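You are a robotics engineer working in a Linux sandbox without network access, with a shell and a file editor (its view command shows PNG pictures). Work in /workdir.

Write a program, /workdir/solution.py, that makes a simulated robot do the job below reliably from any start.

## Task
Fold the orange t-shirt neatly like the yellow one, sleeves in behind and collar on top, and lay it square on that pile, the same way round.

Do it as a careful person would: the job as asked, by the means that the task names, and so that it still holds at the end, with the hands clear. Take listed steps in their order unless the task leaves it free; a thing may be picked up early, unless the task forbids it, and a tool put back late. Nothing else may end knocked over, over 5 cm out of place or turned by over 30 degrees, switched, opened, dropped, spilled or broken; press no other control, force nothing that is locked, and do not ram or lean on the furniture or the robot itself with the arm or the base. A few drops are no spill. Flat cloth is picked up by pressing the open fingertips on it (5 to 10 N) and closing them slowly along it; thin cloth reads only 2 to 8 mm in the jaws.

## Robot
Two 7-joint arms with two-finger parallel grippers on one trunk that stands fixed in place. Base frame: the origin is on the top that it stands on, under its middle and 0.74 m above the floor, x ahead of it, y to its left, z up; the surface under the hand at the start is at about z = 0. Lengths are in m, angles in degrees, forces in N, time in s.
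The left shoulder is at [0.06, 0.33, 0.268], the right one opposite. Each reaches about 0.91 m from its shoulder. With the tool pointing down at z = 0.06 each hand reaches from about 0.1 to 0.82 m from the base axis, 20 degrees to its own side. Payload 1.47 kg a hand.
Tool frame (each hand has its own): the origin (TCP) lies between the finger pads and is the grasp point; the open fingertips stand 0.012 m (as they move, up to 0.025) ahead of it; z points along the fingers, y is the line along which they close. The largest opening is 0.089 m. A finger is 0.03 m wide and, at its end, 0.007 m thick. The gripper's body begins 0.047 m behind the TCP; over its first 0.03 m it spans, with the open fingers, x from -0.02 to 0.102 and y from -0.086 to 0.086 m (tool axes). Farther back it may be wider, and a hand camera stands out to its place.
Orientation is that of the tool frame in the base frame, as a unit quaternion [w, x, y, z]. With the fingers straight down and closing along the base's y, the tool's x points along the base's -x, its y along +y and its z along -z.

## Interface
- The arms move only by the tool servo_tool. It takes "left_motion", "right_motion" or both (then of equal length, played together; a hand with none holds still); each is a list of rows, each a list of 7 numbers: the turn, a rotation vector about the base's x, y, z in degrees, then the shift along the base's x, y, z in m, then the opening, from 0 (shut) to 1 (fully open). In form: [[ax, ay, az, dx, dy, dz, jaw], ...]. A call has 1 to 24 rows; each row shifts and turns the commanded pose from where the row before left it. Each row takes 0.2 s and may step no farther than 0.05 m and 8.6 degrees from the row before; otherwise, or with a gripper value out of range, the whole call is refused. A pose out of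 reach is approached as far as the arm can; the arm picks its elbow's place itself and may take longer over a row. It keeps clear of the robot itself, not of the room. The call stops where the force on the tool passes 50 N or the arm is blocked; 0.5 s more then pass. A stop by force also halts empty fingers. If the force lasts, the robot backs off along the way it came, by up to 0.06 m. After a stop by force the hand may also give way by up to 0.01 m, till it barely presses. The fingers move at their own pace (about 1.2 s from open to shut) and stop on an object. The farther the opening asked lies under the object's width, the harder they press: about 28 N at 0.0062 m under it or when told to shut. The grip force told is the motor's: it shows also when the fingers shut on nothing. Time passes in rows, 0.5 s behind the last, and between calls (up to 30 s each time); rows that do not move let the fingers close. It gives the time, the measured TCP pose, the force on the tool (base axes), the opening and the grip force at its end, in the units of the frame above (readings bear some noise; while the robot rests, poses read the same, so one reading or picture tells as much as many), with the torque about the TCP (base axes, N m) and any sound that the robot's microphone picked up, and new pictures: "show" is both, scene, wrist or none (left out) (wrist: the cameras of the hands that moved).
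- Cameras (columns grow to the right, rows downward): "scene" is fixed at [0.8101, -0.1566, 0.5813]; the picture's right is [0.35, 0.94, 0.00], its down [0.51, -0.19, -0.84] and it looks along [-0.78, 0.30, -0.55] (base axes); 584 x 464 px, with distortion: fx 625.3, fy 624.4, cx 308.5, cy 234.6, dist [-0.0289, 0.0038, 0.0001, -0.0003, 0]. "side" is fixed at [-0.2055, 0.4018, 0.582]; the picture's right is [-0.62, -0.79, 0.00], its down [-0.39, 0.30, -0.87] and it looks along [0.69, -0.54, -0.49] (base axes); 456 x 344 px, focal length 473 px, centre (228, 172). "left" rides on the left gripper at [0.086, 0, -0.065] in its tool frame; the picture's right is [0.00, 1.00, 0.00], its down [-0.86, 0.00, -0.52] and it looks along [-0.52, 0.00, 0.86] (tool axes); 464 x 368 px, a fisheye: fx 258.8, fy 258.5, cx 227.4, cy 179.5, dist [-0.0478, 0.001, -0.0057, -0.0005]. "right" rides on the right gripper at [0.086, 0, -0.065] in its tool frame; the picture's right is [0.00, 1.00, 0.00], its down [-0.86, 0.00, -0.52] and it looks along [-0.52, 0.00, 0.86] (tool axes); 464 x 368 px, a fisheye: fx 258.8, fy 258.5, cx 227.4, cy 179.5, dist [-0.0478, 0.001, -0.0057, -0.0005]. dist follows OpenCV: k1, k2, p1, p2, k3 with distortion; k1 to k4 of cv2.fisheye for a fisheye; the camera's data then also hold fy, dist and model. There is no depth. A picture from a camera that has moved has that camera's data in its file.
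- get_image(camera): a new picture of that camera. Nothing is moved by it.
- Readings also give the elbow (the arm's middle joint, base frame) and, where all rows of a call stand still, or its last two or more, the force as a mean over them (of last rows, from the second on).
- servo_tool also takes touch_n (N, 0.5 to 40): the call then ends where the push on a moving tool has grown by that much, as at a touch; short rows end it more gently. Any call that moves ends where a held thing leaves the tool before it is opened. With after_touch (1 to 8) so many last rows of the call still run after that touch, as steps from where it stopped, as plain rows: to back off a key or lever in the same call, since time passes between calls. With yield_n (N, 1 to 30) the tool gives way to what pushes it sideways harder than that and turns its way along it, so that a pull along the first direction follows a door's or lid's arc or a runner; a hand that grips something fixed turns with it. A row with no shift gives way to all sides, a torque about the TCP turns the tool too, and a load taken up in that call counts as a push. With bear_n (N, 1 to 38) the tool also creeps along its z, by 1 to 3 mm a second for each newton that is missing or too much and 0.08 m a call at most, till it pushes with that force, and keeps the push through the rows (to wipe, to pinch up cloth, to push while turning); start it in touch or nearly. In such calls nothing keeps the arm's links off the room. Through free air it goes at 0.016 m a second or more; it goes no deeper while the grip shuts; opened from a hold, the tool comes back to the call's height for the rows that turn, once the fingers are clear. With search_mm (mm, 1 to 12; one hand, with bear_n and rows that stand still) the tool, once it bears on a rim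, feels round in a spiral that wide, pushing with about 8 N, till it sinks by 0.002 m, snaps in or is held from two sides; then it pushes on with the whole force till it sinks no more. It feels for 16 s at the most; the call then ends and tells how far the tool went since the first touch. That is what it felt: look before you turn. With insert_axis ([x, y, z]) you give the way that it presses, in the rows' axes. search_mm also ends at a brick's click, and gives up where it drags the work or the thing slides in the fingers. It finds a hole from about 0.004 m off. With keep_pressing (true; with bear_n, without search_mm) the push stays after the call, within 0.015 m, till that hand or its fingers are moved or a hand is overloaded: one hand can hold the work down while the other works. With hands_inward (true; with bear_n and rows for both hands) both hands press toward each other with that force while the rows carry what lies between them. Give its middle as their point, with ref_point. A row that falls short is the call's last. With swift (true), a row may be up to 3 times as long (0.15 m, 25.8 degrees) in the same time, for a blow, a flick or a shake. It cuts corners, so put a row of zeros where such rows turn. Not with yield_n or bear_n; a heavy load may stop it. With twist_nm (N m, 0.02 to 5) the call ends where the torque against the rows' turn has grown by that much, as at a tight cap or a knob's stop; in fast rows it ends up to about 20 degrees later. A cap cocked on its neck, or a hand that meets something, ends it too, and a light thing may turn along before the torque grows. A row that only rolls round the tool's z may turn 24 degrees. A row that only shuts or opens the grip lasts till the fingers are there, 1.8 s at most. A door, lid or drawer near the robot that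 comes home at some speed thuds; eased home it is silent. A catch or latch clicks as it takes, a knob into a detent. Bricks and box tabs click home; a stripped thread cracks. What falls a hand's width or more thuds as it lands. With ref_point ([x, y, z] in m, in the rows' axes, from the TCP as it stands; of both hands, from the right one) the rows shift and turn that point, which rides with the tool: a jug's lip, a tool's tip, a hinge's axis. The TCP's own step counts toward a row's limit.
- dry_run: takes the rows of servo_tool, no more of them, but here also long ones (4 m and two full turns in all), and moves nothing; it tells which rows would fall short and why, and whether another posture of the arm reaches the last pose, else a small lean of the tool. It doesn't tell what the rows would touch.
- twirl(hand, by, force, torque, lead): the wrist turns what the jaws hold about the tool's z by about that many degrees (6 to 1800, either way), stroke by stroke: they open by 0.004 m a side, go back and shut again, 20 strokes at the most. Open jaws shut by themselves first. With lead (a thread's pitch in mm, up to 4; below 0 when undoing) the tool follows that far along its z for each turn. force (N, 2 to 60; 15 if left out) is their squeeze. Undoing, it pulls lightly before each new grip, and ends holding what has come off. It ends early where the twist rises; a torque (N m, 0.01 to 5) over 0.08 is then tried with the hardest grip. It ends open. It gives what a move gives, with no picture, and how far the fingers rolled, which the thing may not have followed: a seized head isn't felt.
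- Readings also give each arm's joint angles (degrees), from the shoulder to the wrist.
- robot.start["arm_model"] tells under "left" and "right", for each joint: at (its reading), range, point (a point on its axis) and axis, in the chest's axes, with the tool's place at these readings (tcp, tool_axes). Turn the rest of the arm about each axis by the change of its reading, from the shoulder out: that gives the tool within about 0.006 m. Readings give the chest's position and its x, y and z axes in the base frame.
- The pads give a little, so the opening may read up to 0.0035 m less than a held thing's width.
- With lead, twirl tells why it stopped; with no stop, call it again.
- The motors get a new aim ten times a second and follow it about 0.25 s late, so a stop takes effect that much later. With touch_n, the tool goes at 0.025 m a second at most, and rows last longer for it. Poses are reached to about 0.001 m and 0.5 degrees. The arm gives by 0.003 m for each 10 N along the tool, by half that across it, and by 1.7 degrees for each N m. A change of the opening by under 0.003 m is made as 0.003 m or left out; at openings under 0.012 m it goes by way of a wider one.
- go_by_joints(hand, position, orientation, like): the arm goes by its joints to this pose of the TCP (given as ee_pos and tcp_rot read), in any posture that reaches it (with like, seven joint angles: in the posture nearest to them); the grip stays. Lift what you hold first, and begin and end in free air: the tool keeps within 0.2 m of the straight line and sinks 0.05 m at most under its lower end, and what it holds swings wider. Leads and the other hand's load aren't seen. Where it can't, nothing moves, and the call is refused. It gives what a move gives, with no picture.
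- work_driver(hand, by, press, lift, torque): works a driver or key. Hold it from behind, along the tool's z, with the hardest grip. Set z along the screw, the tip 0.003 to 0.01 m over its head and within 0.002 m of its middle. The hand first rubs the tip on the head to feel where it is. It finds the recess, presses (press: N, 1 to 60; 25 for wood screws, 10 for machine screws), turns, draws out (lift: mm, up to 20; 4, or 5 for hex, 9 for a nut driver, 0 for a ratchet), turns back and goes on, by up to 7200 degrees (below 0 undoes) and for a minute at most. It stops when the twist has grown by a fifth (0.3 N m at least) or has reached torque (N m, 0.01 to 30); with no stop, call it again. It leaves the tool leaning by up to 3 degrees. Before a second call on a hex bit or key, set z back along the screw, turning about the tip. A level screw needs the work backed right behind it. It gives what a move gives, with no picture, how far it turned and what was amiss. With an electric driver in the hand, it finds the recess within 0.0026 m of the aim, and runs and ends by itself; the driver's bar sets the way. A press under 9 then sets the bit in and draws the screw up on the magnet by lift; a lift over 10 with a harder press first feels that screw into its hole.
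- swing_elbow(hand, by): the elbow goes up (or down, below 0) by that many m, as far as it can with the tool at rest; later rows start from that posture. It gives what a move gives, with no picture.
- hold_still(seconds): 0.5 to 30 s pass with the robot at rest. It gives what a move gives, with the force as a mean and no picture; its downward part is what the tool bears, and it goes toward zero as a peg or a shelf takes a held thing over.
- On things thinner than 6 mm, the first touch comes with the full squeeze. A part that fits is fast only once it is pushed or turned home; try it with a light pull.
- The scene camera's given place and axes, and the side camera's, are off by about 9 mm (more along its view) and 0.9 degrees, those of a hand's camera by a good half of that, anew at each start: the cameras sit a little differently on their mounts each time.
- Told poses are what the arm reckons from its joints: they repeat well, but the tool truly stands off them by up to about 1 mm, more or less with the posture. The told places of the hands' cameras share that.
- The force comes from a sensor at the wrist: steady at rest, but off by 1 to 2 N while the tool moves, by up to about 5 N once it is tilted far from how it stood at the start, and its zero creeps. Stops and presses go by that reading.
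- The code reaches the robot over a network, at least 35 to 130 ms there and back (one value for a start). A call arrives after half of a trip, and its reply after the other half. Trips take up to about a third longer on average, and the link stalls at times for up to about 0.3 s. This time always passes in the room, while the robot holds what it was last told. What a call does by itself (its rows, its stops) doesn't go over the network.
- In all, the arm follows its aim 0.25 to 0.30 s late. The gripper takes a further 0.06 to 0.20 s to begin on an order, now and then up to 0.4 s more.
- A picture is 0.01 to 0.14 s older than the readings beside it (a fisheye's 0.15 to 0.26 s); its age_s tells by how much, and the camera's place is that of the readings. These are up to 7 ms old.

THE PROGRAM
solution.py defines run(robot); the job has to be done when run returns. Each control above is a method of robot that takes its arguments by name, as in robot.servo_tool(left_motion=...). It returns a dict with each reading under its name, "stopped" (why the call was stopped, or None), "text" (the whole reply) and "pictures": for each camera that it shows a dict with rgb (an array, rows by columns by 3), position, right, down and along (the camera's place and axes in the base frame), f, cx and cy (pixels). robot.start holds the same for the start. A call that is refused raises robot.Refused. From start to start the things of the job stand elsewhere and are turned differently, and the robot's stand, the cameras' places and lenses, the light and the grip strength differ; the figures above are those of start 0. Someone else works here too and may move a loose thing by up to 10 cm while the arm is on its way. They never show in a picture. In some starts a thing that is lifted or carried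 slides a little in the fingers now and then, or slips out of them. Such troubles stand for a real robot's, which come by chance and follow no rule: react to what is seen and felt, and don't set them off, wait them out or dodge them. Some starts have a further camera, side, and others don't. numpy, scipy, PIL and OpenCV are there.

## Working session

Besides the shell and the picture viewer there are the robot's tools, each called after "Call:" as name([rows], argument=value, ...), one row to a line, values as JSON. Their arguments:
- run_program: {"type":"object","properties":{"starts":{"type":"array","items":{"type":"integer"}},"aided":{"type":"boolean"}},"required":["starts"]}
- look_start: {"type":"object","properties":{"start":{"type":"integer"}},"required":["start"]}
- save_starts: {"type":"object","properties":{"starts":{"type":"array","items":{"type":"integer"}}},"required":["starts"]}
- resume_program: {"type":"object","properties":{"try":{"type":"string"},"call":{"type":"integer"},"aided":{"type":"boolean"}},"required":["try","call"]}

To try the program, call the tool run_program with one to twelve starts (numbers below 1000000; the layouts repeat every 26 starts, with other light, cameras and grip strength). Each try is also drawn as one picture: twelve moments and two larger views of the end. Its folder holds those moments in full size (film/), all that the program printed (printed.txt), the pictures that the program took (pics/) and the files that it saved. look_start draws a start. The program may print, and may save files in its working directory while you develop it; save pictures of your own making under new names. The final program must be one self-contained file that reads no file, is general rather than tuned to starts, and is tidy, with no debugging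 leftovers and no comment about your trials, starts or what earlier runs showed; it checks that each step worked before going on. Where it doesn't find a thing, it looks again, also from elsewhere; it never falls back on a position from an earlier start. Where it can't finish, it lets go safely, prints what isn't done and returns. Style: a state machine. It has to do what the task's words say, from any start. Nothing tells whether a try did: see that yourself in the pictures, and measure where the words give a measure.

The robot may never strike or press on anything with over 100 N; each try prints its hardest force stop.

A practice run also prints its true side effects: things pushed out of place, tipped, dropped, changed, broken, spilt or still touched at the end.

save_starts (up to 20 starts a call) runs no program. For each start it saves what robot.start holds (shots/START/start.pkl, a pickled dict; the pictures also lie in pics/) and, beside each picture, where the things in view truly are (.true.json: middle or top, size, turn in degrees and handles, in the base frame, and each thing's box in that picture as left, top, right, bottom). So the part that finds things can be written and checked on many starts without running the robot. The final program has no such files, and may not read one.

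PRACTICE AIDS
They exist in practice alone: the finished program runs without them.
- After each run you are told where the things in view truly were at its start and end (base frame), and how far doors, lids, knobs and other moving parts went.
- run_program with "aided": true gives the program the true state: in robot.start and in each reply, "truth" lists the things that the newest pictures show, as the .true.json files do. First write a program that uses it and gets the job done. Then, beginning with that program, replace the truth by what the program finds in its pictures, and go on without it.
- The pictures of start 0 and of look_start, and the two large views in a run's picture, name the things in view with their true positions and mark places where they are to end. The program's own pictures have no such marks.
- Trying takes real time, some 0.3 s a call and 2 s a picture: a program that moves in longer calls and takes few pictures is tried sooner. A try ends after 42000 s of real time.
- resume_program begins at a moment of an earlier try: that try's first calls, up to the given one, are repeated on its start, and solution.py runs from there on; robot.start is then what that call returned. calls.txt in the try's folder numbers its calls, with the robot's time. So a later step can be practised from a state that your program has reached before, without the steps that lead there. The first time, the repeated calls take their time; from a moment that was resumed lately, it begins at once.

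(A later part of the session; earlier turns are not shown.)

```bash
cd /workdir && cat src/6_plan.py
```

```text
# -------------------------------------------------------------------------------------- planning

PINCH_Z, TOW_Z, LAY_Z = 0.03, 0.037, 0.04
EDGE_INSET = 0.005  # of a grip from the cloth's edge; a deeper one leaves the edge turned over
PACKET_INSET = 0.016  # of a grip that is to catch all layers of a folded piece
CORNER_HALF = 0.066  # half the distance of the hands on the corners of the folded shirt
TURNS = list(itertools.product((1, 0, -1), (0, 1, 2)))
HOLDS = list(itertools.product((1, -1), TURNS))
CLOSE_HOLDS = [hold for hold in HOLDS if hold[1] != (0, 1)]  # side by side, the cameras cannot both be inward
# The ways to hang the shirt: the left one of the two grips on the pattern, the way along the pattern in
# which the hands then lay it out, and how far it hangs down. A blind hold is reckoned as one near the top.
HANGS = {"hem": ((0.14, EDGE_INSET), -1, 0.42), "blind": ((0.125, 0.355), 1, 0.36)}
GRIPS = {"hem": "hem", "edge": "hem", "shoulders": "blind", "tips": "blind"}  # as which way each grip is reckoned
HANG_COST, ONE_HAND_COST, OVER_PILE_COST, TOW_COST, HAUL_COST = 4.0, 10.0, 12.0, 14.0, 25.0
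LATTICE = np.array([0.025, 0.025, 15.0])  # the steps between the frames that are weighed
PACKET_LENGTH = 0.215
PIVOT = 0.65  # a piece that is pulled by one end turns about the point at this share of its length
TIGHTEST_BEND = 28.0  # over the square of its length: the turn per metre that such a piece can follow
HANG_CARE, FLAP_CARE, PACKET_CARE = 0.3, 1.5, 6.0
FLAP_GRIPS = np.array([(0.15, 0.018), (0.19, 0.295)])  # at the corner of the hem and at the end of the sleeve
BODY_RIM = np.array([(side * a, b) for side in (1, -1) for a, b in
                     [(0.05, 0.425), (0.13, 0.385), *itertools.product((0.05, BODY_HALF), np.arange(0, 0.36, 0.06))]])
HEM_RIM = BODY_RIM[BODY_RIM[:, 1] < 0.1]
SLEEVE_RIM = np.array([(0.2, 0.24), (0.21, 0.29), (0.19, 0.35), (-0.2, 0.24), (-0.21, 0.29), (-0.19, 0.35)])


def plain_cost(room, poses, care):
    """The burden of poses as they are; hopeless ones are not worked out."""
    out, line = poses[..., :2] - SHOULDERS[:, :2], poses[..., 0, :2] - poses[..., 1, :2]
    turns = poses[..., 3] - bearing(out)
    low, high = np.array(WRIST_RANGE).T
    hopeful = ((turns > low) & (turns < high) & (norm(out) < 0.9)).all((0, -1)) & (line[..., 1] > -0.77 * norm(line)).all(0)
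    costs = np.full(poses.shape[:-2], np.inf)
    if hopeful.any():
        costs[:, hopeful] = burden(room, poses[:, hopeful], care)
    return costs


def least_cost(room, ways, levels, care, extras=0.0):
    """For each case, the worst burden on the best way. The poses are given by ways, stages and cases.

    Where every way is blocked, the hands are twisted and leant to see whether that frees one.
    """
    poses = np.swapaxes(ways, 0, 1)
    costs = plain_cost(room, poses, care)
    totals = costs.max(0) + extras
    doubtful = (totals.min(0) >= BLOCKED) & np.isfinite(totals) & (np.asarray(extras) < BLOCKED)
    for cost, stage, level in zip(costs, poses, levels):
        rows = doubtful & (cost >= BLOCKED)
        if rows.any():
            cost[rows] = 2 + np.concatenate([relieved(room, part, level, care) for part in portions(stage[rows], 200)])
            doubtful &= cost < BLOCKED
    return np.minimum((costs.max(0) + extras).min(0), 9 * BLOCKED)


def lone_cost(room, pick, put, closing, ground):
    """How awkward it is for the better hand to take cloth at pick and put it down, its jaws closing along that bearing."""
    return np.maximum(lone_strains(room, np.c_[pick, closing], 1.0, ground), lone_strains(room, np.c_[put, closing], 0.0)).min(-1)


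def lone_strains(room, frames, level, ground=0.0):
    """The strain of either hand, either way round, on the ground at these frames, its jaws closing along them."""
    xy, closing, costs = frames[:, :2], frames[:, 2], []
    for hand, turn in itertools.product((0, 1), (90, -90)):
        poses = stance(hand, xy, ground + LAY_Z - 0.01 * level, wrist_yaw(hand, xy, closing + turn), 0.0, level)
        cost = arm_strain(room, hand, poses)[0]
        rows = (cost >= BLOCKED) & (norm(xy - SHOULDERS[hand, :2]) < 0.9)
        if rows.any():
            cost[rows] = 2 + np.concatenate([leanings(room, hand, part, level)[0].min(1) for part in portions(poses[rows], 200)])
        costs.append(cost)
    return np.stack(costs, -1)


def roughly(cost_of, frames):
    """The costs of frames; if they are many, those of the nearest points of the lattice."""
    if len(frames) < 200:
        return cost_of(frames)
    cells = np.round(frames / LATTICE)
    cells[:, 2] %= 360 / LATTICE[2]
    cells, back = np.unique(cells, axis=0, return_inverse=True)
    return cost_of(cells * LATTICE)[back.ravel()]


def tow_courses(length):
    """Courses of frames, seen from the first, through which a folded piece follows as its near end is pulled."""
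    bends = [*itertools.product((-1, 0, 1), repeat=2), (0.5, 0.5), (-0.5, -0.5)]
    for travel, bend in itertools.product((0.06, 0.12, 0.2, 0.3), bends):
        turns = np.r_[0, np.cumsum(np.repeat(bend, 4))] / 8 * min(TIGHTEST_BEND * travel / length ** 2, 110)
        pivots = np.r_[[[0, 0]], np.cumsum(heading((turns[1:] + turns[:-1]) / 2), 0)] * -travel / 8
        yield np.c_[pivots + PIVOT * length * (heading(0) - heading(turns)), turns]


def haul_courses(starts, end, count=25):
    """The frames through which the halved shirt, pulled by its folded edge, gets to a frame and arrives straight."""
    starts, lever = np.atleast_2d(starts), PIVOT * PACKET_LENGTH
    first, last = on_table(starts, 0, lever), on_table(end, 0, lever)
    span = norm(last - first)[:, None] * (1 + (wrap(starts[:, 2:] - end[2]) / 200) ** 2)
    knots = [first, first - 0.3 * span * heading(starts[:, 2]), *(last + back * span * heading(end[2]) for back in (0.45, 0.2, 0))]
    curve, times = interpolate.BPoly(np.array(knots)[:, None], (0, 1)), np.linspace(0, 1, count)
    directions = wrap(bearing(-curve(times, 1)), starts[:, 2])
    return np.dstack([curve(times) - lever * heading(directions), directions]).swapaxes(0, 1)


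def sharpness(courses):
    """The sharpest bend of each haul, as a share of what the shirt can follow."""
    travels = norm(np.diff(on_table(courses, 0, PIVOT * PACKET_LENGTH), axis=1))
    return (abs(np.diff(courses[..., 2])) / travels).max(1) * PACKET_LENGTH ** 2 / TIGHTEST_BEND


def rim_of(length):
    """Places along the sides of a folded piece, across and along."""
    return np.array(list(itertools.product((-0.085, 0.085), np.linspace(0, length, 5))))


def placed(frames, course):
    """A course that is seen from its first frame, begun at each of these frames."""
    frames = frames[:, None]
    return np.dstack([on_table(frames, course[:, 1], course[:, 0]), frames[..., 2] + course[:, 2]])


def towing(frames):
    """Rows of x, y, z and direction for a hand that pulls a folded piece over the table through these frames."""
    return np.c_[on_table(frames, 0, PACKET_INSET), np.full(len(frames), TOW_Z), frames[:, 2]]


def alike(frames, frame, distance, angle):
    return (norm(frames[:, :2] - frame[:2]) < distance) & (abs(wrap(frames[:, 2] - frame[2])) < angle)


def pair_on(frames, across, along, z):
    """The pair poses with the left hand at this place in the frames and the right hand opposite."""
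    return pair_at(on_table(frames, across, along), on_table(frames, -across, along), z)


class Berth:
    """A place to turn the halved shirt over onto. Its frame runs from the middle of the folded edge to the collar."""

    def __init__(self, frame, length, top):
        self.frame, self.length, self.top = frame, length, top

    def landing(self, left_side, half=CORNER_HALF):
        """The course of pair poses that draws the hanging, folded shirt over the collar's end onto this place."""
        beyond = self.length + 0.04
        places = np.r_[[(beyond, self.length + 0.03)], between((beyond, self.length + 0.015), (0.062, 0.042), 9),
                       [(0.029, 0.032)]]
        return np.array([pair_on(self.frame, left_side * half, along, max(self.top + z, LAY_Z)) for along, z in places])


class Pile(Berth):
    """The pile of folded shirts."""

    def __init__(self, box, top):
        frame, self.width, length = box.bounds()
        super().__init__(frame, length, top)
        self.box, self.middle = box, on_table(frame, 0, length / 2)

    def outside(self, xy):
        """How far places lie outside the pile's outline."""
        across, along = in_frame(self.frame, xy)
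        return np.maximum(abs(across) - self.width / 2, abs(along - self.length / 2) - self.length / 2)

    def hauling(self, start):
        """Rows of x, y, z and direction for a hand that pulls the halved shirt from a frame on the table onto the pile."""
        rows = towing(haul_courses(start, np.r_[on_table(self.frame, 0, 0.01), self.frame[2]])[0])
        travel = np.r_[0, np.cumsum(norm(np.diff(rows[:, :2], axis=0)))]
        edge = travel[np.argmax(self.outside(rows[:, :2]) < 0)]
        rows[:, 2] = np.interp(travel, (max(edge - 0.07, 0), max(edge - 0.03, 0.02), edge + 0.04, edge + 0.1),
                               (TOW_Z, self.top + 0.055, self.top + 0.055, self.top + 0.036))
        return rows


class Planner:
    """Where to lay the shirt so that it can be folded there, and by which grips to get it there.

    A hold is the side of the pattern that the left hand is on as the shirt lies face down, and the turns
    of the hands. A face is 1 for face down and -1 for face up.
    """

    def __init__(self, room, pile):
        self.room, self.pile = room, pile
        lattice = np.mgrid[0.2:0.7:0.025, -0.45:0.46:0.025, 0:360:15]
        middles = lattice.reshape(3, -1).T
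        frames = np.c_[middles[:, :2] - 0.21 * heading(middles[:, 2]), middles[:, 2]]
        cramped = np.minimum(self.cramped(frames), self.over_pile(frames))
        keep = np.argsort(cramped + 8 * norm(middles[:, :2] - (0.35, 0)))[:2000]
        keep = keep[cramped[keep] < BLOCKED]
        self.frames = frames[keep]

        def with_margin(costs):
            """Raise the costs of places whose neighbours are bad, as the cloth falls only roughly as planned."""
            sums = np.zeros((2, len(frames)))
            sums[0, keep], sums[1, keep] = np.minimum(costs, BLOCKED), 1
            total, count = (ndimage.uniform_filter(part.reshape(lattice.shape[1:]), 3, mode="wrap") for part in sums)
            return costs + 0.15 * total.ravel()[keep] / count.ravel()[keep]

        self.pick, self.lay = {}, {}
        for grip, (side, turns) in itertools.product(HANGS, HOLDS):
            course = self.course(self.frames, grip, side)
            stages = [pair_stance(pairs, turns) for pairs in course[[-1, -4, 1, 12]]]
            self.lay[grip, side, turns] = cramped[keep] + least_cost(room, [stages], [0.0] * 4, HANG_CARE)
            if grip == "hem":
                stages = [pair_stance(raised(course[-1], PINCH_Z - LAY_Z), turns, 1.0)]
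                self.pick[side, turns] = with_margin(least_cost(room, [stages], [1.0], HANG_CARE))
        self.berths = [(self.landing_costs([pile])[:, 0], pile), *self.stagings()]
        self.landings = np.min([costs for costs, _ in self.berths], 0)
        self.landings -= min(self.landings.min(), BLOCKED / 2)
        self.fold = with_margin(self.fold_cost(self.frames)) + self.cramped(self.frames) - cramped[keep]
        self.onward, self.wear, self.shunned = {}, np.zeros(len(keep)), np.zeros((0, 3))
        self.look_ahead()

    def landing_costs(self, berths):
        """For each of the close holds and each berth, how awkward it is to turn the shirt over onto it."""
        costs = []
        for side, turns in CLOSE_HOLDS:
            stages = np.array([pair_stance(berth.landing(-side)[[-1, 0, 6]], turns) for berth in berths]).swapaxes(0, 1)
            costs.append(least_cost(self.room, [stages], [0.0] * 3, PACKET_CARE))
        return np.array(costs)

    def stagings(self):
        """Berths on the table from which one hand can haul the shirt onto the pile, each with its costs by holds."""
        room, pile, rim = self.room, self.pile, rim_of(PACKET_LENGTH)
        across, along, turn = np.mgrid[-0.48:0.49:0.03, 0.12:0.46:0.03, -135:136:15].reshape(3, -1)
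        frames = np.c_[on_table(pile.frame, across, along), pile.frame[2] + turn]
        courses = haul_courses(frames, pile.frame)
        gaps = self.clearance(room.bare, courses[:, ::4].reshape(-1, 3), rim).reshape(len(frames), -1).min(1)
        costs = (HAUL_COST + 6 * sharpness(courses) + abs(turn) / 10 + 20 * pile.outside(frames[:, :2])
                 + tightness(gaps + 0.005, 0.03, 3))
        usable = ((costs < BLOCKED) & (sharpness(courses) < 1) & (self.clearance(room.floor, frames, rim) > 0.01)
                  & (pile.outside(frames[:, :2]) > 0.05) & (norm(frames[:, None, :2] - SHOULDERS[:, :2]) < 0.85).all(1))
        last = lone_strains(room, pile.frame[None], 0.0, pile.top)
        for part in portions(np.flatnonzero(usable)[np.argsort(costs[usable])][:600], 60) if usable.any() else ():
            berths = [Berth(frame, pile.length, 0.0) for frame in frames[part]]
            by_holds = self.landing_costs(berths) + costs[part] + np.maximum(lone_strains(room, frames[part], 1.0), last).min(1)
            if by_holds.min() < BLOCKED:
                return [(by_holds[:, k], berths[k]) for k in np.unique(by_holds.argmin(1)) if by_holds[:, k].min() < BLOCKED]
        return []

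    def look_ahead(self):
        """Work out, for each face and place, what remains to be done if the shirt is next hung by its hem."""
        self.onward = {face: np.full(len(self.frames), 9 * BLOCKED) for face in (1, -1)}
        for _ in range(3):
            held = {hold: self.choices(*hold).min(initial=9 * BLOCKED) for hold in HOLDS}
            self.onward = {face: np.min([self.pick[side, turns] + held[side * face, turns] for side, turns in HOLDS], 0)
                           for face in (1, -1)}

    def tried(self, frame, cost=4.0):
        """Make places like this one dearer for a while, so that the job does not go round in circles."""
        self.wear = 0.9 * self.wear + cost * (2 * alike(self.frames, frame, 0.035, 10) + alike(self.frames, frame, 0.07, 25)) / 3
        self.look_ahead()

    def shun(self, frame):
        """Note that the shirt lay flat in this frame and could not be folded."""
        self.shunned = np.r_[self.shunned, [frame]]
        self.tried(frame, 12.0)

    def suits(self, frame):
        """Whether a shirt that lies flat in this frame can be folded there; if few places do, a near miss is worth a try."""
        limit = BLOCKED if len(self.shunned) < 3 else 2 * BLOCKED
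        return not alike(self.shunned, frame, 0.02, 6).any() and self.fold_cost(frame)[0] < limit

    def holds_for(self, room, pile):
        """Whether the pile and the other things still stand as they did for this plan."""
        near = (norm(room.grid.xy - (0.3, 0)) < 0.45) & (np.maximum(room.floor, self.room.floor) < 0.1)
        return (norm(pile.middle - self.pile.middle) < 0.01 and abs(wrap(pile.frame[2] - self.pile.frame[2])) < 5
                and np.percentile(abs(room.floor - self.room.floor)[near], 95) < 0.02)

    @staticmethod
    def course(frames, grip, side):
        """The pair poses by which the hanging shirt is laid into these frames, from just above the table on."""
        (across, along), way, drop = HANGS[grip]
        places = np.r_[[(drop, drop + 0.04)], between((drop, drop), (0, 0), 20)]
        return np.array([pair_on(frames, side * across, along - way * back, LAY_Z + z) for back, z in places])

    def choices(self, side, turns):
        """For each place where a shirt held by its hem may be laid, face down and face up, the cost of all the rest."""
        return HANG_COST + self.wear + np.array([self.lay["hem", side, turns] + np.minimum(self.fold, self.onward[1]),
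                                                 self.lay["hem", -side, turns] + self.onward[-1]])

    def blind_choices(self, turns):
        """The same for a hold on unknown places, which is taken to leave the hem trailing, either side up."""
        rests = np.array([self.onward[face] for face in (1, -1)])
        rest = np.minimum(rests, rests.min() + 20).mean(0) + rests.min(0) - rests.min()
        return HANG_COST + self.wear + np.array([self.lay["blind", side, turns] + rest for side in (1, -1)])

    def best_places(self, costs, count=2):
        """The cheapest places that lie well apart."""
        costs = costs.copy()
        for _ in range(count if len(costs) else 0):
            best = np.argmin(costs)
            yield best
            costs[alike(self.frames, self.frames[best], 0.06, 20)] = np.inf

    def clearance(self, field, frames, rim):
        return self.room.grid.read(field, on_table(frames[:, None], *rim.T)).min(1)

    def cramped(self, frames, field=None):
        """How short of room the flat shirt is in these frames."""
        body, sleeves = (self.clearance(self.room.floor if field is None else field, frames, rim) for rim in (BODY_RIM, SLEEVE_RIM))
        return tightness(body + 0.012, 0.06, 8) + tightness(sleeves + 0.05, 0.075, 4)

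    def over_pile(self, frames):
        """The same for a shirt that is only to be taken up again, and may lie on the pile but for its hem."""
        return OVER_PILE_COST + self.cramped(frames, self.room.bare) + tightness(self.clearance(self.room.low, frames, HEM_RIM), 0.06, 8)

    def fold_cost(self, frames):
        """How awkward it is to fold in both sides, to halve the shirt and to move it to the pile from these frames."""
        frames = np.atleast_2d(frames)
        total = 2 * BLOCKED * (self.clearance(self.room.floor, frames, BODY_RIM) < -0.025)
        for step in (self.flap_cost, lambda part: self.flap_cost(part, -1),
                     lambda part: self.with_tows(part, BODY_LENGTH, self.strip_cost)):
            left = total < BLOCKED
            if left.any():
                total[left] += step(frames[left])
        return total

    def tow_costs(self, frames, length, cost_of):
        """For each course and each frame, the cost of towing a piece of this length and of the rest of the job."""
        costs, ends = [], []
        for course in tow_courses(length):
            rows = placed(frames, course[::2])
            room = self.clearance(self.room.floor, rows.reshape(-1, 3), rim_of(length)).reshape(len(frames), -1)
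            costs.append(TOW_COST + 10 * norm(course[-1, :2]) + abs(np.diff(course[:, 2])).sum() / 40
                         + tightness(room.min(1) - np.minimum(room[:, 0], 0) + 0.004, 0.03, 3))
            ends.append(rows[:, -1])
        costs, ends = np.array(costs), np.array(ends)
        first = np.broadcast_to(lone_strains(self.room, frames, 1.0), (*costs.shape, 4))
        left = (costs < BLOCKED) & (first.min(-1) < BLOCKED)
        costs[~left] += BLOCKED
        if left.any():
            last = roughly(lambda part: lone_strains(self.room, part, 0.0), ends[left])
            costs[left] += np.maximum(first[left], last).min(-1) + roughly(cost_of, ends[left])
        return costs

    def with_tows(self, frames, length, cost_of):
        """The costs of going on with a piece at these frames, after towing it elsewhere if that is better."""
        costs = cost_of(frames)
        dear = costs > 2 * TOW_COST
        if dear.any():
            costs[dear] = np.minimum(costs[dear], self.tow_costs(frames[dear], length, cost_of).min(0))
        return costs

    def flap_cost(self, frames, side=1):
        picks = [on_table(frames, side * across, along) for across, along in FLAP_GRIPS]
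        puts = [on_table(frames, side * (self.pile.width - across), along) for across, along in FLAP_GRIPS]
        grounds = np.c_[np.zeros(len(frames)), self.room.height(picks[1][:, None])]  # a sleeve may lie on the pile
        ways = np.array([(pair_stance(pair_at(*picks[::order], PINCH_Z), turns, 1.0),
                          pair_stance(pair_at(*puts[::order], LAY_Z), turns)) for order, turns in HOLDS])
        ways[:, 0, ..., 2] += [grounds[:, ::order] for order, _ in HOLDS]
        singly = sum(lone_cost(self.room, pick, put, frames[:, 2] + 90, ground) for pick, put, ground in zip(picks, puts, grounds.T))
        return np.minimum(least_cost(self.room, ways, (1.0, 0.0), FLAP_CARE), ONE_HAND_COST + singly) + 200 * grounds[:, 1]

    def strip_cost(self, frames):
        """How awkward it is to halve a shirt whose sides are folded in, and then to move it to the pile."""
        stages = ((0.008, LAY_Z, 1.0), (0.37, LAY_Z, 0.0), (0.19, 0.14, 0.5))
        ways = [[pair_stance(pair_on(frames, side * CORNER_HALF, along, z), turns, level) for along, z, level in stages]
                for side, turns in CLOSE_HOLDS]
        costs = least_cost(self.room, ways, [level for *_, level in stages], PACKET_CARE / 2)
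        left = costs < BLOCKED
        if left.any():
            creases = np.c_[on_table(frames[left], 0, BODY_LENGTH - PACKET_LENGTH), frames[left, 2]]
            costs[left] += self.with_tows(creases, PACKET_LENGTH, self.packet_cost)
        return costs

    def packet_cost(self, frames):
        """How awkward it is to move the halved shirt to the pile."""
        return self.pick_cost(frames, self.landings)

    def pick_cost(self, frames, onward):
        """The cost of taking the halved shirt up by the best of the close holds, each with its cost to follow."""
        ways = [[pair_stance(pair_on(frames, side * CORNER_HALF, PACKET_INSET, LAY_Z), turns, 1.0)] for side, turns in CLOSE_HOLDS]
        return least_cost(self.room, ways, (1.0,), PACKET_CARE, onward[:, None])
```

```bash
cd /workdir && cat src/8_hands.py
```

```text
# ------------------------------------------------------------------------------- handling cloth

FINGER_HALF_WIDTH = 0.015
WIDEST = {"hem": 0.15, "blind": 0.18}  # half the distance to which the hands part to draw the shirt taut
TRAILING_LEAN = 20.0  # as cloth is put down the fingers point back along it, so that its end falls flat


def by_fingertips(leg, hands):
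    """The leg shifted so that leaning fingers meet the table where upright ones would."""
    leg = leg.copy()
    for hand in hands:
        closing, ahead = heading(leg[:, hand, 3] + 90), heading(leg[:, hand, 3])
        roll, pitch = (np.radians((leg[:, hand, 4:] * axis).sum(-1)) for axis in (closing, ahead))
        leg[:, hand, :2] -= TIP * np.sin(roll)[:, None] * closing
        leg[:, hand, 2] += TIP * (np.cos(np.hypot(roll, pitch)) - 1) + 0.8 * FINGER_HALF_WIDTH * abs(np.sin(pitch))
    return leg


def arc(start, end, height, count=13):
    """Rows from start to end, with z in the third column going over an arc of this height."""
    angles = np.linspace(0, np.pi, count)
    rows = start + np.outer((1 - np.cos(angles)) / 2, end - start)
    rows[:, 2] += height * np.sin(angles)
    return rows


def trailing(way, count):
    return -TRAILING_LEAN * np.outer(np.clip(np.linspace(-0.5, 1.2, count), 0, 1), unit(way))


class Hands:
    """The ways to take up cloth and put it down."""

    def __init__(self, arms, eyes):
        self.arms, self.eyes = arms, eyes
        self.random = np.random.default_rng(2)

    def choose(self, plans, care=0.0, hands_of=lambda plan: (0, 1)):
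        """Of plans (cost, legs, levels, ...) in rising cost, the one that the arms can follow best, eased."""
        room, plans = self.eyes.room, iter(plans)
        for _ in range(5):
            tried = []
            for plan in itertools.islice(plans, 8):
                path, worst = eased_path(room, plan[1], plan[2], hands_of(plan), care=care)
                tried.append((plan[0] + worst, len(tried), worst, path, plan))
                if min(tried)[0] < plan[0] + 2:
                    break
            log("choose", np.array([(t[4][0], t[2]) for t in tried]).round().astype(int).tolist()) if tried else 0  #DEV
            for rank, (_, _, worst, path, plan) in enumerate(sorted(tried)):
                if worst < BLOCKED:
                    self.arms.get_ready(path[0][0], 45, 0.09)
                    others = variations(room, path, plan[2], hands_of(plan), self.random, care)
                    for legs in itertools.chain([path], itertools.islice(others, 12 * (rank < 2))):
                        legs = [by_fingertips(leg, hands_of(plan)) for leg in legs]
                        if self.can_follow(legs):
                            return legs, plan
        raise OutOfReach("the arms cannot make this move")

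    def can_follow(self, path):
        return any(self.arms.in_reach(approach + path) for approach in self.arms.routes(path[0][0])[:2])

    def ranked(self, plans, care):
        """The hopeful plans, in the order of their costs and of the burdens where they take up and put down the cloth."""
        ends = [[plan[1][leg][-1] for plan in plans] for leg in (0, -1)]
        costs = least_cost(self.eyes.room, [ends], (1.0, 0.0), care) + [plan[0] for plan in plans]
        return [plans[index] for index in np.argsort(costs)[:12] if costs[index] < 3.5 * BLOCKED]

    def pinch(self, hands, down, opening):
        """Go down this leg, press the open fingertips on the cloth and close them."""
        arms = self.arms
        arms.travel(down[0], jaw=opening)
        free = arms.pushes
        arms.move([down], hands=hands, stride=0.02, touch_n=9)
        if norm((arms.poses - down[-1])[:, :2]).max() > 0.015:
            raise Setback("a hand fell short")
        for hand in hands:
            if arms.poses[hand, 2] > PINCH_Z + 0.014 and arms.pushes[hand] < free[hand] + 3:
                lower = arms.poses.copy()
                lower[hand, 2] = PINCH_Z + 0.004
                arms.move([lower[None]], hands=(hand,), stride=0.004, touch_n=4)
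        for _ in range(2):
            arms.grip(hands, (opening, opening / 2, 0), bear_n=7)
            if arms.widths[list(hands)].max() < THICKEST:
                break
        if not self.holds(hands):
            raise Setback("the fingers caught no cloth")

    def holds(self, hands):
        return all(EMPTY < width < THICKEST for width in self.arms.widths[list(hands)])

    def put_down(self, hands, leg, way, stride=0.045):
        """Carry the cloth along the leg, let go and draw the fingers off it."""
        self.arms.follow([leg], hands=hands, stride=stride)
        held = self.holds(hands)
        self.arms.grip(hands, (0.35, 0.35))
        away = np.repeat(self.arms.poses[None], 2, 0)
        for hand in hands:
            away[:, hand, :3] += np.c_[np.outer((0.018, 0.03), unit(way)), (0.015, 0.07)]
        self.arms.move([away[:1], away[1:]], hands=hands, stride=0.025)
        if not held:
            raise Setback("the cloth slipped from the fingers")

    def alone(self, courses, level, tilt=0.0):
        """The hand that can best follow one of these courses while the other keeps aside, its legs and that course.

        A course is a cost and rows of points; a fourth column gives the bearing along which the jaws close.
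        """
        room, plans = self.eyes.room, []
        for (cost, rows), hand in itertools.product(courses, (0, 1)):
            xy, middle = rows[:, :2], rows[len(rows) // 2]
            if len(middle) > 3:
                yaws = [rows[:, 3] - middle[3] + wrist_yaw(hand, middle[:2], middle[3] + turn) for turn in (90, -90)]
            else:
                yaws = [bearing(xy - SHOULDERS[hand, :2]) + turn for turn in (180, 130, 230)]
            for yaw in yaws:
                twist = stance(hand, xy, rows[:, 2], yaw, tilt, level)[2, 3] - yaw[2]
                poses = stance(hand, xy, rows[:, 2], yaw + twist, tilt, level)
                legs = [np.stack([poses, np.tile(aside, (len(poses), 1))][::1 - 2 * hand], 1)
                        for aside in parking(room, 1 - hand)]
                costs = [strain(room, leg).max() for leg in legs]
                leg = legs[np.argmin(np.round(costs))]
                plans.append((cost + min(costs) / 20 + abs(twist) / 10, [leg[:3], leg[3:]], [1, level[3:]], rows, hand))
        path, (*_, rows, hand) = self.choose(sorted(plans, key=lambda plan: plan[0]), hands_of=lambda plan: plan[-1:])
        return hand, path, rows

    def drag(self, options, folding=False):
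        """Take the cloth with one hand and carry it over an arc, by one of these options: a doubt and a move.

        A move is a start, an end and the height of the arc between them.
        """
        doubts, moves = zip(*options)
        courses = [np.r_[between(raised(start, 0.05), start, 3), arc(start, end, height)] for start, end, height in moves]
        way, count = (moves[0][1] - moves[0][0])[:2], len(courses[0]) - 3
        if folding:
            courses = [np.c_[rows, np.full(len(rows), bearing(way))] for rows in courses]
        hand, (down, over), _ = self.alone(zip(doubts, courses), np.r_[1, 1, 1, np.linspace(1, 0, count)],
                                           np.r_[np.zeros((3, 2)), trailing(way, count)])
        self.pinch((hand,), down, 0.4)
        self.put_down((hand,), over, way, stride=0.03)

    def tow(self, options):
        """Pull a folded piece by the middle of its near end, and give its frame there.

        An option is a cost and rows of x, y, z and the direction in which the piece lies behind the hand.
        """
        courses = [(cost, np.r_[between(raised(rows[0], 0.05), raised(rows[0], -0.005), 3), rows]) for cost, rows in options]
        hand, (down, along), rows = self.alone(courses, np.r_[1, 1, 1, np.linspace(1, 0, len(options[0][1]))])
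        log("tow", hand, rows[3], rows[-1])  #DEV
        self.pinch((hand,), down, 0.55)
        self.put_down((hand,), along, -heading(rows[-1, 3]), stride=0.012)
        return np.r_[rows[-1, :2] - PACKET_INSET * heading(rows[-1, 3]), rows[-1, 3]]

    def feel(self, places):
        """The height of what lies at one of these places, by a light touch of the shut fingertips."""
        arms = self.arms
        hand, (down, _), _ = self.alone([(0, between([*xy, 0.17], [*xy, 0.11], 6)) for xy in places], np.ones(6))
        arms.travel(down[0], jaw=0.0)
        deep = down[-1:].copy()
        deep[:, hand, 2] -= 0.11
        arms.move([down], hands=(hand,), touch_n=3) or arms.move([deep], hands=(hand,), stride=0.002, touch_n=3)
        lean = np.radians(norm(arms.poses[hand, 4:]))
        height = arms.poses[hand, 2] - TIP * np.cos(lean) - FINGER_HALF_WIDTH * np.sin(lean)
        arms.move([down[:1]], jaw=0.4, hands=(hand,))
        return height

    def fold(self, options, care):
        """Take the cloth with both hands and fold it over, by one of these options: a doubt and two moves."""
        room, plans = self.eyes.room, []
        way = sum(end - start for start, end, _ in options[0][1])[:2]
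        for (doubt, moves), (order, turns) in itertools.product(options, HOLDS):
            points = np.stack([arc(*move) for move in moves[::order]], 1)
            level = np.linspace(1, 0, len(points))
            over = pair_at(points[:, 0, :2], points[:, 1, :2], 0.0)
            over[:, 2], over[:, 3] = points[..., 2].mean(1), wrap(over[:, 3], over[0, 3])
            legs = [pair_stance(between(raised(over[0], 0.05), over[0], 3), turns, 1.0),
                    pair_stance(over, turns, level, trailing(way, len(over)))]
            legs[1][..., 2] = points[..., 2]
            legs[0][..., 2] += legs[1][0, :, 2] - over[0, 2]
            plans.append((doubt, legs, [1, level]))
        (down, over), _ = self.choose(self.ranked(plans, care), care)
        self.pinch((0, 1), down, 0.4)
        self.put_down((0, 1), over, way, stride=0.03)

    def hanging(self, cost, pick, over, course, turns):
        """The plan to take cloth up at the pair pose pick, lift it by way of over, and lay it along the course."""
        room = self.eyes.room
        up = np.r_[between(pick, over, 7)[:-1], between(over, np.r_[course[0, :4], pick[4]], 7)]
        level = np.clip(np.linspace(1, -2, len(up)), 0, 1)
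        legs = [pair_stance(between(raised(pick, 0.05), pick, 3), turns, 1.0), pair_stance(up, turns, level),
                self.laying_leg(course, turns)]
        swept = np.concatenate([between(*leg[:, :2], 5) for leg in legs[1][3:]])
        cost += tightness(room.grid.read(room.tall, swept).min() + 0.01, 0.12, 4)
        return cost, legs, [1, level, 0], course, turns

    @staticmethod
    def laying_leg(course, turns):
        return pair_stance(course, turns, 0.0, trailing(course[-1, :2] - course[0, :2], len(course)))

    def stretch(self, most):
        """Part the hands till the cloth between them is taut; give half their distance."""
        arms = self.arms
        line = arms.poses[0, :2] - arms.poses[1, :2]
        outward = np.zeros((2, 6))
        outward[:, :2] = np.outer((1, -1), unit(line))
        leg = arms.poses + np.arange(0, max(most - norm(line) / 2, 0.001), 0.0025)[:, None, None] * outward
        leg = leg[:max(np.cumprod(strain(self.eyes.room, leg) < BLOCKED).sum(), 1)]
        stopped = arms.move([leg], hands=(0, 1), stride=0.0025, touch_n=3) if len(leg) > 1 else None
        if stopped:
            arms.move([(arms.poses - 0.002 * outward)[None]], hands=(0, 1))
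        tips = arms.poses[:, :3] + TIP * attitude(arms.poses).apply([0, 0, 1])
        return norm(tips[0] - tips[1]) / 2

    def hang(self, plans):
        """Hang the shirt from both hands, draw it taut and lay it out; give the course, the grip and the frame chosen."""
        (down, up, lay), (*_, course, turns, grip, frame) = self.choose(plans, HANG_CARE)
        log("hang", grip, "pick", down[-1, :, :2].ravel(), "start", course[1], "end", course[-1], turns)  #DEV
        self.pinch((0, 1), down, 0.4)
        self.arms.follow([up], hands=(0, 1))
        if self.holds((0, 1)):
            taut = self.stretch(WIDEST[GRIPS[grip]])
            log("taut", taut)  #DEV
            for half in np.linspace(taut, min(taut, course[0, 4]), 3):
                leg = self.laying_leg(np.c_[course[:, :4], np.full(len(course), half)], turns)
                (leg,), worst = eased_path(self.eyes.room, [leg], [0], start=self.arms.poses, care=HANG_CARE)
                leg = by_fingertips(leg, (0, 1))
                if worst < BLOCKED and self.arms.in_reach([leg]):
                    lay = leg
                    break
        self.put_down((0, 1), lay, course[-1, :2] - course[0, :2])
        return course, grip, frame

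    def carry(self, plans):
        """Lift the folded shirt by its folded edge, let it come to rest and lay it down slowly."""
        (down, up, lay), (*_, course, turns) = self.choose(self.ranked(plans, PACKET_CARE), PACKET_CARE)
        log("hang packet", "pick", down[-1, :, :2].ravel(), "start", course[0], "end", course[-1], turns)  #DEV
        self.pinch((0, 1), down, 0.55)
        self.arms.follow([up], hands=(0, 1), stride=0.03)
        self.arms.robot.hold_still(seconds=1.0)
        self.put_down((0, 1), lay, course[-1, :2] - course[0, :2], stride=0.02)
```

```bash
cd /workdir && cat src/9_job.py
```

```text
# --------------------------------------------------------------------------------------- the job

TIME_LIMIT = 4000.0
TIME_TO_REDO = 900.0
MOST_SETBACKS = 12  # in a row
MOST_TOWS = 4  # in the course of one folding
NOT_BEGUN = "the shirt is not folded and not on the pile"
SLIMNESS = 0.025  # by so much the shirt is folded narrower than the pile, since it spreads as it is moved
HEM_SLACK, SLEEVE_SLACK = -0.009, 0.009  # how far short of its mirror image a corner or a sleeve is put down


class Job:
    """A state machine: each state checks what the last one left, does one step and names the state to follow."""

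    def __init__(self, robot):
        self.arms = Arms(robot)
        self.eyes = Eyes(self.arms)
        self.hands = Hands(self.arms, self.eyes)
        self.pile = self.pile_top = self.planner = self.shape = self.fit = None
        self.piece = None  # the frame of the partly folded shirt
        self.tows, self.after_tow = [], None  # the ways to pull it to a better place, and the state to go on with there
        self.stuck = False  # whether the arms could not go on with it where it lies
        self.history = []  # the grips of the hangs since the shirt was last in disorder
        self.gripped = None  # the frame at which the last hang ended
        self.laid = None  # the direction in which it should have left the shirt
        self.folded = []  # its sides that are folded in
        self.towings = self.setbacks = self.snags = 0
        self.undone = NOT_BEGUN
        self.random = np.random.default_rng(1)

    def prepare(self):
        """Find the shirt and the pile, and trim the cameras."""
        self.arms.rise(0.38)
        self.eyes.survey()
        room = self.eyes.room
        self.eyes.calibrate((room.middle(room.shirt) + room.middle(room.pile)) / 2)
        return self.gauge

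    def gauge(self):
        """Feel how high the pile is."""
        self.eyes.survey()
        room = self.eyes.room
        places = room.grid.xy[room.grid.grown(room.pile, -0.05)]
        if not len(places):
            raise Setback("the pile is not to be seen")
        self.pile_top = self.hands.feel(places[::len(places) // 6 + 1])
        log("felt", self.pile_top)  #DEV
        if self.pile_top < 0.008:
            raise Setback("the pile was not where it had been seen")
        return self.inspect

    def take_stock(self):
        """Map the room anew, and measure the pile unless the shirt covers it where it stood."""
        self.eyes.survey(self.pile)
        if not self.eyes.room.pile_covered:
            self.pile = self.eyes.pile(self.pile_top)
        self.eyes.room.add_pile(self.pile)
        if not (self.planner and self.planner.holds_for(self.eyes.room, self.pile)):
            self.planner = Planner(self.eyes.room, self.pile)

    def inspect(self):
        """Tell whether the shirt lies flat and face down, at a place where it can be folded."""
        self.take_stock()
        room = self.eyes.room
        before, middle = self.shape, room.middle(room.shirt)
        self.shape = self.eyes.shirt(middle, 0.005 + room.height(middle))
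        if self.snags and before and norm(self.shape.middle - before.middle) > 0.03:
            self.history, self.laid = [], None
        self.fit = fit = self.shape.fit(self.laid)
        keep("look", shape_image(self.shape, fit))  #DEV
        stash("look", self.shape, fit=(fit.frame, fit.scale), room={k: v.astype(np.float16) if getattr(v, "dtype", 0) == np.float32 else v for k, v in vars(self.eyes.room).items() if k != "space" or not before}, pile=(self.pile.frame, self.pile.width, self.pile.length))  #DEV
        log("fit", fit.frame, fit.scale, fit.score, fit.cover, np.array(fit.sleeves) * 1e4, "print", self.shape.shows_print, np.array([v for k, v in sorted(fit.parts.items())]).round(1), "foldcost", self.planner.fold_cost(fit.frame)[0])  #DEV
        if self.lies_flat() and not self.shape.shows_print:
            if self.planner.suits(fit.frame):
                self.folded, self.history, self.laid, self.towings, self.stuck = [], [], None, 0, False
                return self.fold_side
            self.planner.shun(fit.frame)
        if self.arms.time > TIME_LIMIT:
            return None
        return self.spread if self.snags < 2 else self.fetch

    def lies_flat(self):
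        return self.fit.is_flat(max(0.83 - 0.02 * self.history.count("hem"), 0.74))

    def grips(self):
        """Pairs of places to hang the shirt by: the kind of grip, the places, and a doubt."""
        shape, fit = self.shape, self.fit
        in_vain = 0 if self.lies_flat() else len(list(itertools.takewhile("hem".__eq__, self.history[::-1])))
        if fit.shows_hem():
            corners = on_table(fit.frame, np.array([1, -1]) * HANGS["hem"][0][0] * fit.scale[0], -0.01)
            yield "hem", [shape.inside(corner, EDGE_INSET) for corner in corners], 12 * in_vain
        if fit.shows_shoulders():
            corners = on_table(fit.frame, np.array([1, -1]) * 0.13, 0.362 * fit.scale[1])
            yield "shoulders", [shape.inside(corner, 0.012) for corner in corners], 16
        if self.history:
            edges = [(a, b, doubt + 60 * max(0.35 + in_frame(self.gripped, (a + b) / 2)[1], 0)) for a, b, doubt in shape.edges()]
            for a, b, doubt in sorted(edges, key=lambda edge: edge[2])[:4 + 2 * self.snags]:
                ends = a + 0.017 * unit(b - a), b + 0.017 * unit(a - b)
                yield "edge", [shape.inside(end, EDGE_INSET + 0.002) for end in ends], 5 + doubt + 30 * (fit.score > 0.7)
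        tips = [shape.inside(corner, 0.015) for corner in shape.corners()]
        pairs = sorted(itertools.combinations(tips, 2), key=lambda pair: -norm(pair[0] - pair[1]))
        for rank, (a, b) in enumerate(pairs[:4 + 3 * self.snags]):
            yield "tips", [a, b], 50 + 5 * rank + 30 * (fit.score > 0.7)

    def hang_plans(self):
        """Ways to hang and lay the shirt, the most promising first."""
        room, planner, face = self.eyes.room, self.planner, -1 if self.shape.shows_print else 1
        options = []
        for (grip, places, doubt), (side, turns) in itertools.product(self.grips(), HOLDS):
            pick = pair_at(*places[::side], PINCH_Z + room.height(places))
            strained = least_cost(room, [[pair_stance(pick, turns, 1.0)]], (1.0,), HANG_CARE)[0]
            if pick[4] < 0.06 or strained >= BLOCKED:
                continue
            doubt += strained + 400 * room.height(places) + self.random.uniform(0, 8 * self.snags)
            sides, choices = (((side * face, -side * face), planner.choices(side * face, turns)) if GRIPS[grip] == "hem"
                              else ((1, -1), planner.blind_choices(turns)))
            for laid_side, costs in zip(sides, choices):
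                options += [(doubt + costs[place], grip, pick, laid_side, turns, planner.frames[place])
                            for place in planner.best_places(costs)]
        for cost, grip, pick, side, turns, frame in sorted(options, key=lambda option: option[0]):
            course = planner.course(frame, GRIPS[grip], side)
            over = np.r_[(2 * pick[:2] + course[0, :2]) / 3, course[0, 2], (2 * pick[3] + course[0, 3]) / 3, pick[4]]
            yield *self.hands.hanging(cost, pick, over, course, turns), grip, frame

    def spread(self):
        """Hang the shirt from both hands and lay it out again."""
        course, grip, frame = self.hands.hang(self.hang_plans())
        self.planner.tried(frame)
        self.gripped = np.r_[course[-1, :2], bearing((course[-1] - course[0])[:2])]
        self.laid = None if grip == "edge" else self.gripped[2] + 180 * (grip == "hem")
        self.history.append(grip)
        self.setbacks = self.snags = 0
        return self.inspect

    def fetch(self):
        """Where both hands cannot get at the shirt, pull it to the roomiest place with one."""
        shape, room, frames = self.shape, self.eyes.room, self.planner.frames
        if not len(frames):
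            raise Setback("there is no room to spread the shirt")
        middles = on_table(frames, 0, 0.21)
        goal = middles[np.argmin(self.planner.cramped(frames) + 20 * norm(middles - (0.38, 0)))]
        tips = [shape.inside(corner, 0.015) for corner in shape.corners()]
        start = max(tips, key=lambda tip: min(room.grid.read(room.floor, tip), 0.1) + self.random.uniform(0, 0.03))
        self.snags, self.history, self.laid = 0, [], None
        self.hands.drag([(0, (np.r_[start, PINCH_Z + room.height(start)], np.r_[goal + 0.1 * unit(goal - start), 0.06], 0.3))])
        return self.inspect

    def side_shows(self, side):
        """Look at the spread shirt again, and tell whether the sleeve on this side still lies out."""
        self.shape = self.eyes.shirt(on_table(self.fit.frame, 0, 0.21))
        self.fit = fit = self.shape.refined(self.fit.frame, self.fit.scale, self.folded)
        log("side", fit.frame, fit.scale, fit.score, np.array(fit.sleeves) * 1e4, "extents", [[round(1000 * self.shape.reach(fit.frame, s, u - 0.01, u + 0.01)) for u in (0.02, 0.08, 0.14, 0.2, 0.26, 0.32, 0.36)] for s in (1, -1)], in_frame(fit.frame, self.shape.rim)[1].min(), in_frame(fit.frame, self.shape.rim)[1].max())  #DEV
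        self.piece = fit.frame
        keep("flap", shape_image(self.shape, fit))  #DEV
        stash("flap", self.shape, fit=(fit.frame, fit.scale))  #DEV
        return fit.score > 0.5 and self.shape.reach(fit.frame, side, 0.25, 0.33) > BODY_HALF - 0.01

    def inward(self, side, place, slack):
        """The move that takes the cloth at a place over the line along which this side is to be folded."""
        start = self.shape.inside(place, EDGE_INSET + 0.001 + 0.3 * self.eyes.room.height(place))  # what lies higher seems farther out
        across, along = in_frame(self.fit.frame, start)
        if -side in self.folded:
            first = np.median([self.shape.reach(self.fit.frame, -side, u, u + 0.02) for u in np.arange(0.04, 0.34, 0.03)])
            slack += np.clip(self.pile.width - SLIMNESS - 2 * first, -0.016, 0.016)
        end = on_table(self.fit.frame, side * (self.pile.width + slack) - across, along)
        log("flap", side, across, along, "to", in_frame(self.fit.frame, end)[0])  #DEV
        return np.r_[start, PINCH_Z + self.eyes.room.height(start)], np.r_[end, LAY_Z + 0.002], 0.38 * norm(end - start)

    def sleeve_moves(self, side):
        """Moves that fold the sleeve in, each with a doubt: a grip had best be at its end and off the pile's brink."""
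        frame, rim, room = self.fit.frame, self.shape.rim, self.eyes.room
        along = in_frame(frame, rim)[1]
        cuff = self.shape.tip(heading(frame[2] + side * 80), rim[(along > 0.25) & (along < 0.33)])
        moves = []
        for back, aside, doubt in ((0, 0, 0), (0, 0.025, 5), (0, -0.025, 5), (0.04, 0, 12)):
            move = self.inward(side, on_table([*cuff, frame[2]], -side * back, aside), SLEEVE_SLACK)
            on_brink = -0.02 < room.grid.read(room.low, move[0][:2]) < 0.022
            moves.append((doubt + 15 * on_brink + 5 * self.setbacks * self.random.uniform(), move))
        return moves

    def fold_side(self):
        """Take a corner of the hem and the sleeve above it, and fold that side over onto the back."""
        side = -self.folded[0] if self.folded else 1
        if not self.side_shows(side):
            return self.inspect
        reach = self.shape.reach(self.fit.frame, side, 0.01, 0.05)
        if reach < BODY_HALF - 0.025:
            return self.inspect
        corner = self.inward(side, on_table(self.fit.frame, side * reach, 0.019), HEM_SLACK)
        try:
            self.hands.fold([(doubt, [corner, sleeve]) for doubt, sleeve in self.sleeve_moves(side)], FLAP_CARE)
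        except OutOfReach:
            self.hands.drag([(0, corner)], folding=True)
            self.folded.append(side)
            return self.fold_sleeve
        self.folded.append(side)
        return self.halve if len(self.folded) == 2 else self.fold_side

    def fold_sleeve(self):
        """Where there is no room for both hands, one folds the sleeve in after the corner."""
        side = self.folded[-1]
        if not self.side_shows(side):
            return self.inspect
        self.hands.drag(self.sleeve_moves(side), folding=True)
        return self.halve if len(self.folded) == 2 else self.fold_side

    def halve(self):
        """Fold the hem up to the shoulders."""
        shape = self.eyes.shirt(on_table(self.piece, 0, 0.21), 0.01)
        box = Box(shape, self.piece[2])
        length = box.length + box.proud[0]
        log("strip", box.frame, box.width, box.length, box.fill, box.proud, "extents", [[round(1000 * shape.reach(box.frame, s, u - 0.01, u + 0.01)) for u in (0.02, 0.08, 0.14, 0.2, 0.26, 0.32, 0.36)] for s in (1, -1)])  #DEV
        keep("strip", shape_image(shape, box=box))  #DEV
        stash("strip", shape, frame=box.frame)  #DEV
        if not self.promising(box, BODY_LENGTH):
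            return self.inspect
        if self.worth_towing(box.frame, BODY_LENGTH, self.planner.strip_cost):
            self.after_tow = self.halve
            return self.tow
        crease = length - self.pile.length - 0.008
        across = np.array([side * max(shape.reach(box.frame, side, 0.01, 0.04) - 0.016, 0.062) for side in (1, -1)])
        starts = on_table(box.frame, across, [max(shape.begins(box.frame, place), 0) + 0.008 for place in across])
        ends = starts + (min(2 * crease - 0.008, length - 0.03) - 0.008) * heading(box.frame[2])
        self.hands.fold([(doubt, [(np.r_[start, PINCH_Z + 0.002], np.r_[end, 0.05], height) for start, end in zip(starts, ends)])
                         for doubt, height in ((0, 0.135), (10, 0.09))], PACKET_CARE / 2)
        self.piece, self.stuck, self.setbacks = np.r_[on_table(box.frame, 0, crease), box.frame[2]], False, 0
        return self.stack

    def worth_towing(self, frame, length, cost_of):
        """Whether a partly folded shirt had better be pulled elsewhere; if so, note the best ways."""
        here = BLOCKED if self.stuck else min(cost_of(frame[None])[0], BLOCKED)
        if here < 2 * TOW_COST or self.towings >= MOST_TOWS:
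            return False
        costs, courses = self.planner.tow_costs(frame[None], length, cost_of)[:, 0], list(tow_courses(length))
        self.tows = [(costs[k], towing(placed(frame[None], courses[k])[0])) for k in np.argsort(costs)[:6] if costs[k] < here]
        log("tows", here, np.sort(costs)[:6].round())  #DEV
        return bool(self.tows)

    def tow(self):
        """Pull the partly folded shirt by its near end to where both hands can go on with it."""
        self.towings += 1
        self.piece, self.stuck = self.hands.tow(self.tows), False
        return self.after_tow

    def promising(self, box, length):
        """Whether a partly folded shirt, meant to be this long, can still turn out neat."""
        return (-0.045 < box.width - self.pile.width < 0.03 and abs(box.length - length) < 0.045
                and box.proud[1:].max() < 0.03 and box.fill > 0.9)

    def packet(self):
        """Look at the room and at the halved shirt again, and give the rectangle that it fills."""
        self.take_stock()
        shape = self.eyes.shirt(on_table(self.piece, 0, 0.11), 0.012)
        box = Box(shape, self.piece[2], 25)
        log("packet", box.frame, box.width, box.length, box.fill, box.proud)  #DEV
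        keep("packet", shape_image(shape, box=box))  #DEV
        stash("packet", shape, frame=self.piece)  #DEV
        return box

    def stack(self):
        """Take the folded shirt by its folded edge and turn it over: onto the pile, or else onto the table near it."""
        box, planner = self.packet(), self.planner
        if not self.promising(box, self.pile.length):
            return self.inspect
        if self.worth_towing(box.frame, PACKET_LENGTH, planner.packet_cost):
            self.after_tow = self.stack
            return self.tow
        half = max(box.width / 2 - 0.016, 0.062)
        for costs, berth in sorted(planner.berths, key=lambda option: planner.pick_cost(box.frame[None], option[0])[0])[:3]:
            plans = []
            for cost, (side, turns) in zip(costs, CLOSE_HOLDS):
                pick, course = pair_on(box.frame, side * half, PACKET_INSET, PINCH_Z + 0.006), berth.landing(-side, half)
                plans.append(self.hands.hanging(min(cost, BLOCKED) / 2, pick, pair_on(box.frame, side * half, 0.09, course[0, 2]),
                                                course, turns))
            try:
                self.hands.carry(plans)
            except OutOfReach:
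                continue
            self.piece, self.setbacks = berth.frame, 0
            return self.check if isinstance(berth, Pile) else self.haul
        raise OutOfReach("the arms cannot bring the folded shirt to the pile")

    def haul(self):
        """Pull the shirt, which now lies the right way up, from the table onto the pile."""
        box = self.packet()
        if not self.promising(box, self.pile.length) or sharpness(haul_courses(box.frame, self.pile.frame))[0] > 2.5:
            return self.inspect
        self.hands.tow([(0, self.pile.hauling(box.frame))])
        return self.check

    def flaws(self):
        """What may be wrong with the shirt on the pile, each as a share of what passes as neat."""
        pile = self.pile
        shape = self.eyes.shirt(pile.middle, pile.top + 0.01)
        box = Box(shape, pile.frame[2])
        across, along = in_frame(pile.frame, shape.rim)
        beyond = np.array([along.max() - pile.length, across.max() - pile.width / 2, -along.min(), -across.min() - pile.width / 2])
        motif = np.array(in_frame(box.frame, shape.print_cells if shape.shows_print else shape.cells))
        astray = pile.outside(shape.yellow_cells)
        log("result", np.array(in_frame(self.pile.frame, box.frame[:2])), wrap(box.frame[2] - self.pile.frame[2]), box.width, box.length, box.fill, box.proud, "beyond", beyond, "motif", (motif[0].min() + motif[0].max()) / 2, motif[1].mean(), "astray", astray[astray < 0.12].max(initial=0))  #DEV
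        keep("result", shape_image(shape, box=self.pile))  #DEV
        stash("result", shape, pile=dict(frame=pile.frame, width=pile.width, length=pile.length))  #DEV
        return {"it stands out over the pile": beyond.max() / 0.014,
                "it lies short of the pile's edge": -(beyond - np.maximum(box.proud - pile.box.proud, 0)).min() / 0.022,
                "its size is not the pile's": abs(beyond[:2] + beyond[2:]).max() / 0.021,
                "a part of it sticks out": (box.proud - (0.004, 0, 0, 0)).max() / 0.014,
                "it is not square": max(abs(wrap(box.frame[2] - pile.frame[2])) / 5, (1 - box.fill) / 0.05),
                "its front is not on top": 2.0 * (not shape.shows_print),
                "its collar is not in the middle": max(motif[1].mean() / 0.08, abs(motif[0].min() + motif[0].max()) / 0.04),
                "the pile has been moved from under it": astray[astray < 0.12].max(initial=0) / 0.025}

    def check(self):
        """Measure the shirt against the pile under it. If it is not neat, begin again while that is likely to do better."""
        flaws = self.flaws()
        self.undone = "; ".join(flaw for flaw, share in flaws.items() if share > 1)
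        log("verdict", self.undone or "NEAT", np.array(list(flaws.values())).round(2))  #DEV
        spare = TIME_LIMIT - self.arms.time
        if spare < TIME_TO_REDO or max(flaws.values()) <= np.interp(spare / TIME_TO_REDO, (1, 2.5), (1.3, 1)):
            return None
        self.undone = NOT_BEGUN
        return self.inspect

    def let_go(self):
        """Lower what the hands hold, open them and lift them clear."""
        arms = self.arms
        shut = [hand for hand in (0, 1) if arms.jaws[hand] < 0.05]
        if shut:
            low = arms.poses.copy()
            low[shut, 2] = np.minimum(low[shut, 2], 0.1)
            leg = between(arms.poses, low, 12)
            arms.move([leg[:max(np.cumprod(strain(self.eyes.room, leg) < 2 * BLOCKED).sum(), 1)]], touch_n=8)
            arms.grip(shut, (0.4, 0.4))
        arms.rise(0.14)

    def after_setback(self, state, setback):
        """The state to go on with. A step that looks before it acts is tried again, unless that seems to be in vain."""
        self.let_go()
        self.setbacks += 1
        if self.setbacks > MOST_SETBACKS:
            self.undone += f" ({setback})"
            return None
        if state in (self.prepare, self.gauge, self.inspect):
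            return state
        if state in (self.spread, self.fetch):
            self.snags += 1
            return self.inspect
        if state == self.tow:
            return self.after_tow
        if isinstance(setback, OutOfReach) and state in (self.halve, self.stack) and not self.stuck:
            self.stuck = True
        elif isinstance(setback, OutOfReach) or self.setbacks > 3:
            self.planner.shun(self.fit.frame)
            return self.inspect
        return state

    def run(self):
        state = self.prepare
        while state:
            log("STATE", state.__name__, self.arms.time)  #DEV
            try:
                state = state()
            except (Setback, self.arms.robot.Refused, ValueError) as setback:  # the last, where a picture leaves nothing to measure
                log("SETBACK", setback, "" if isinstance(setback, Setback) else __import__("traceback").format_exc())  #DEV
                state = self.after_setback(state, setback)
        print("Not done: " + self.undone if self.undone else "The shirt lies folded on the pile.")


def run(robot):
    Job(robot).run()
```

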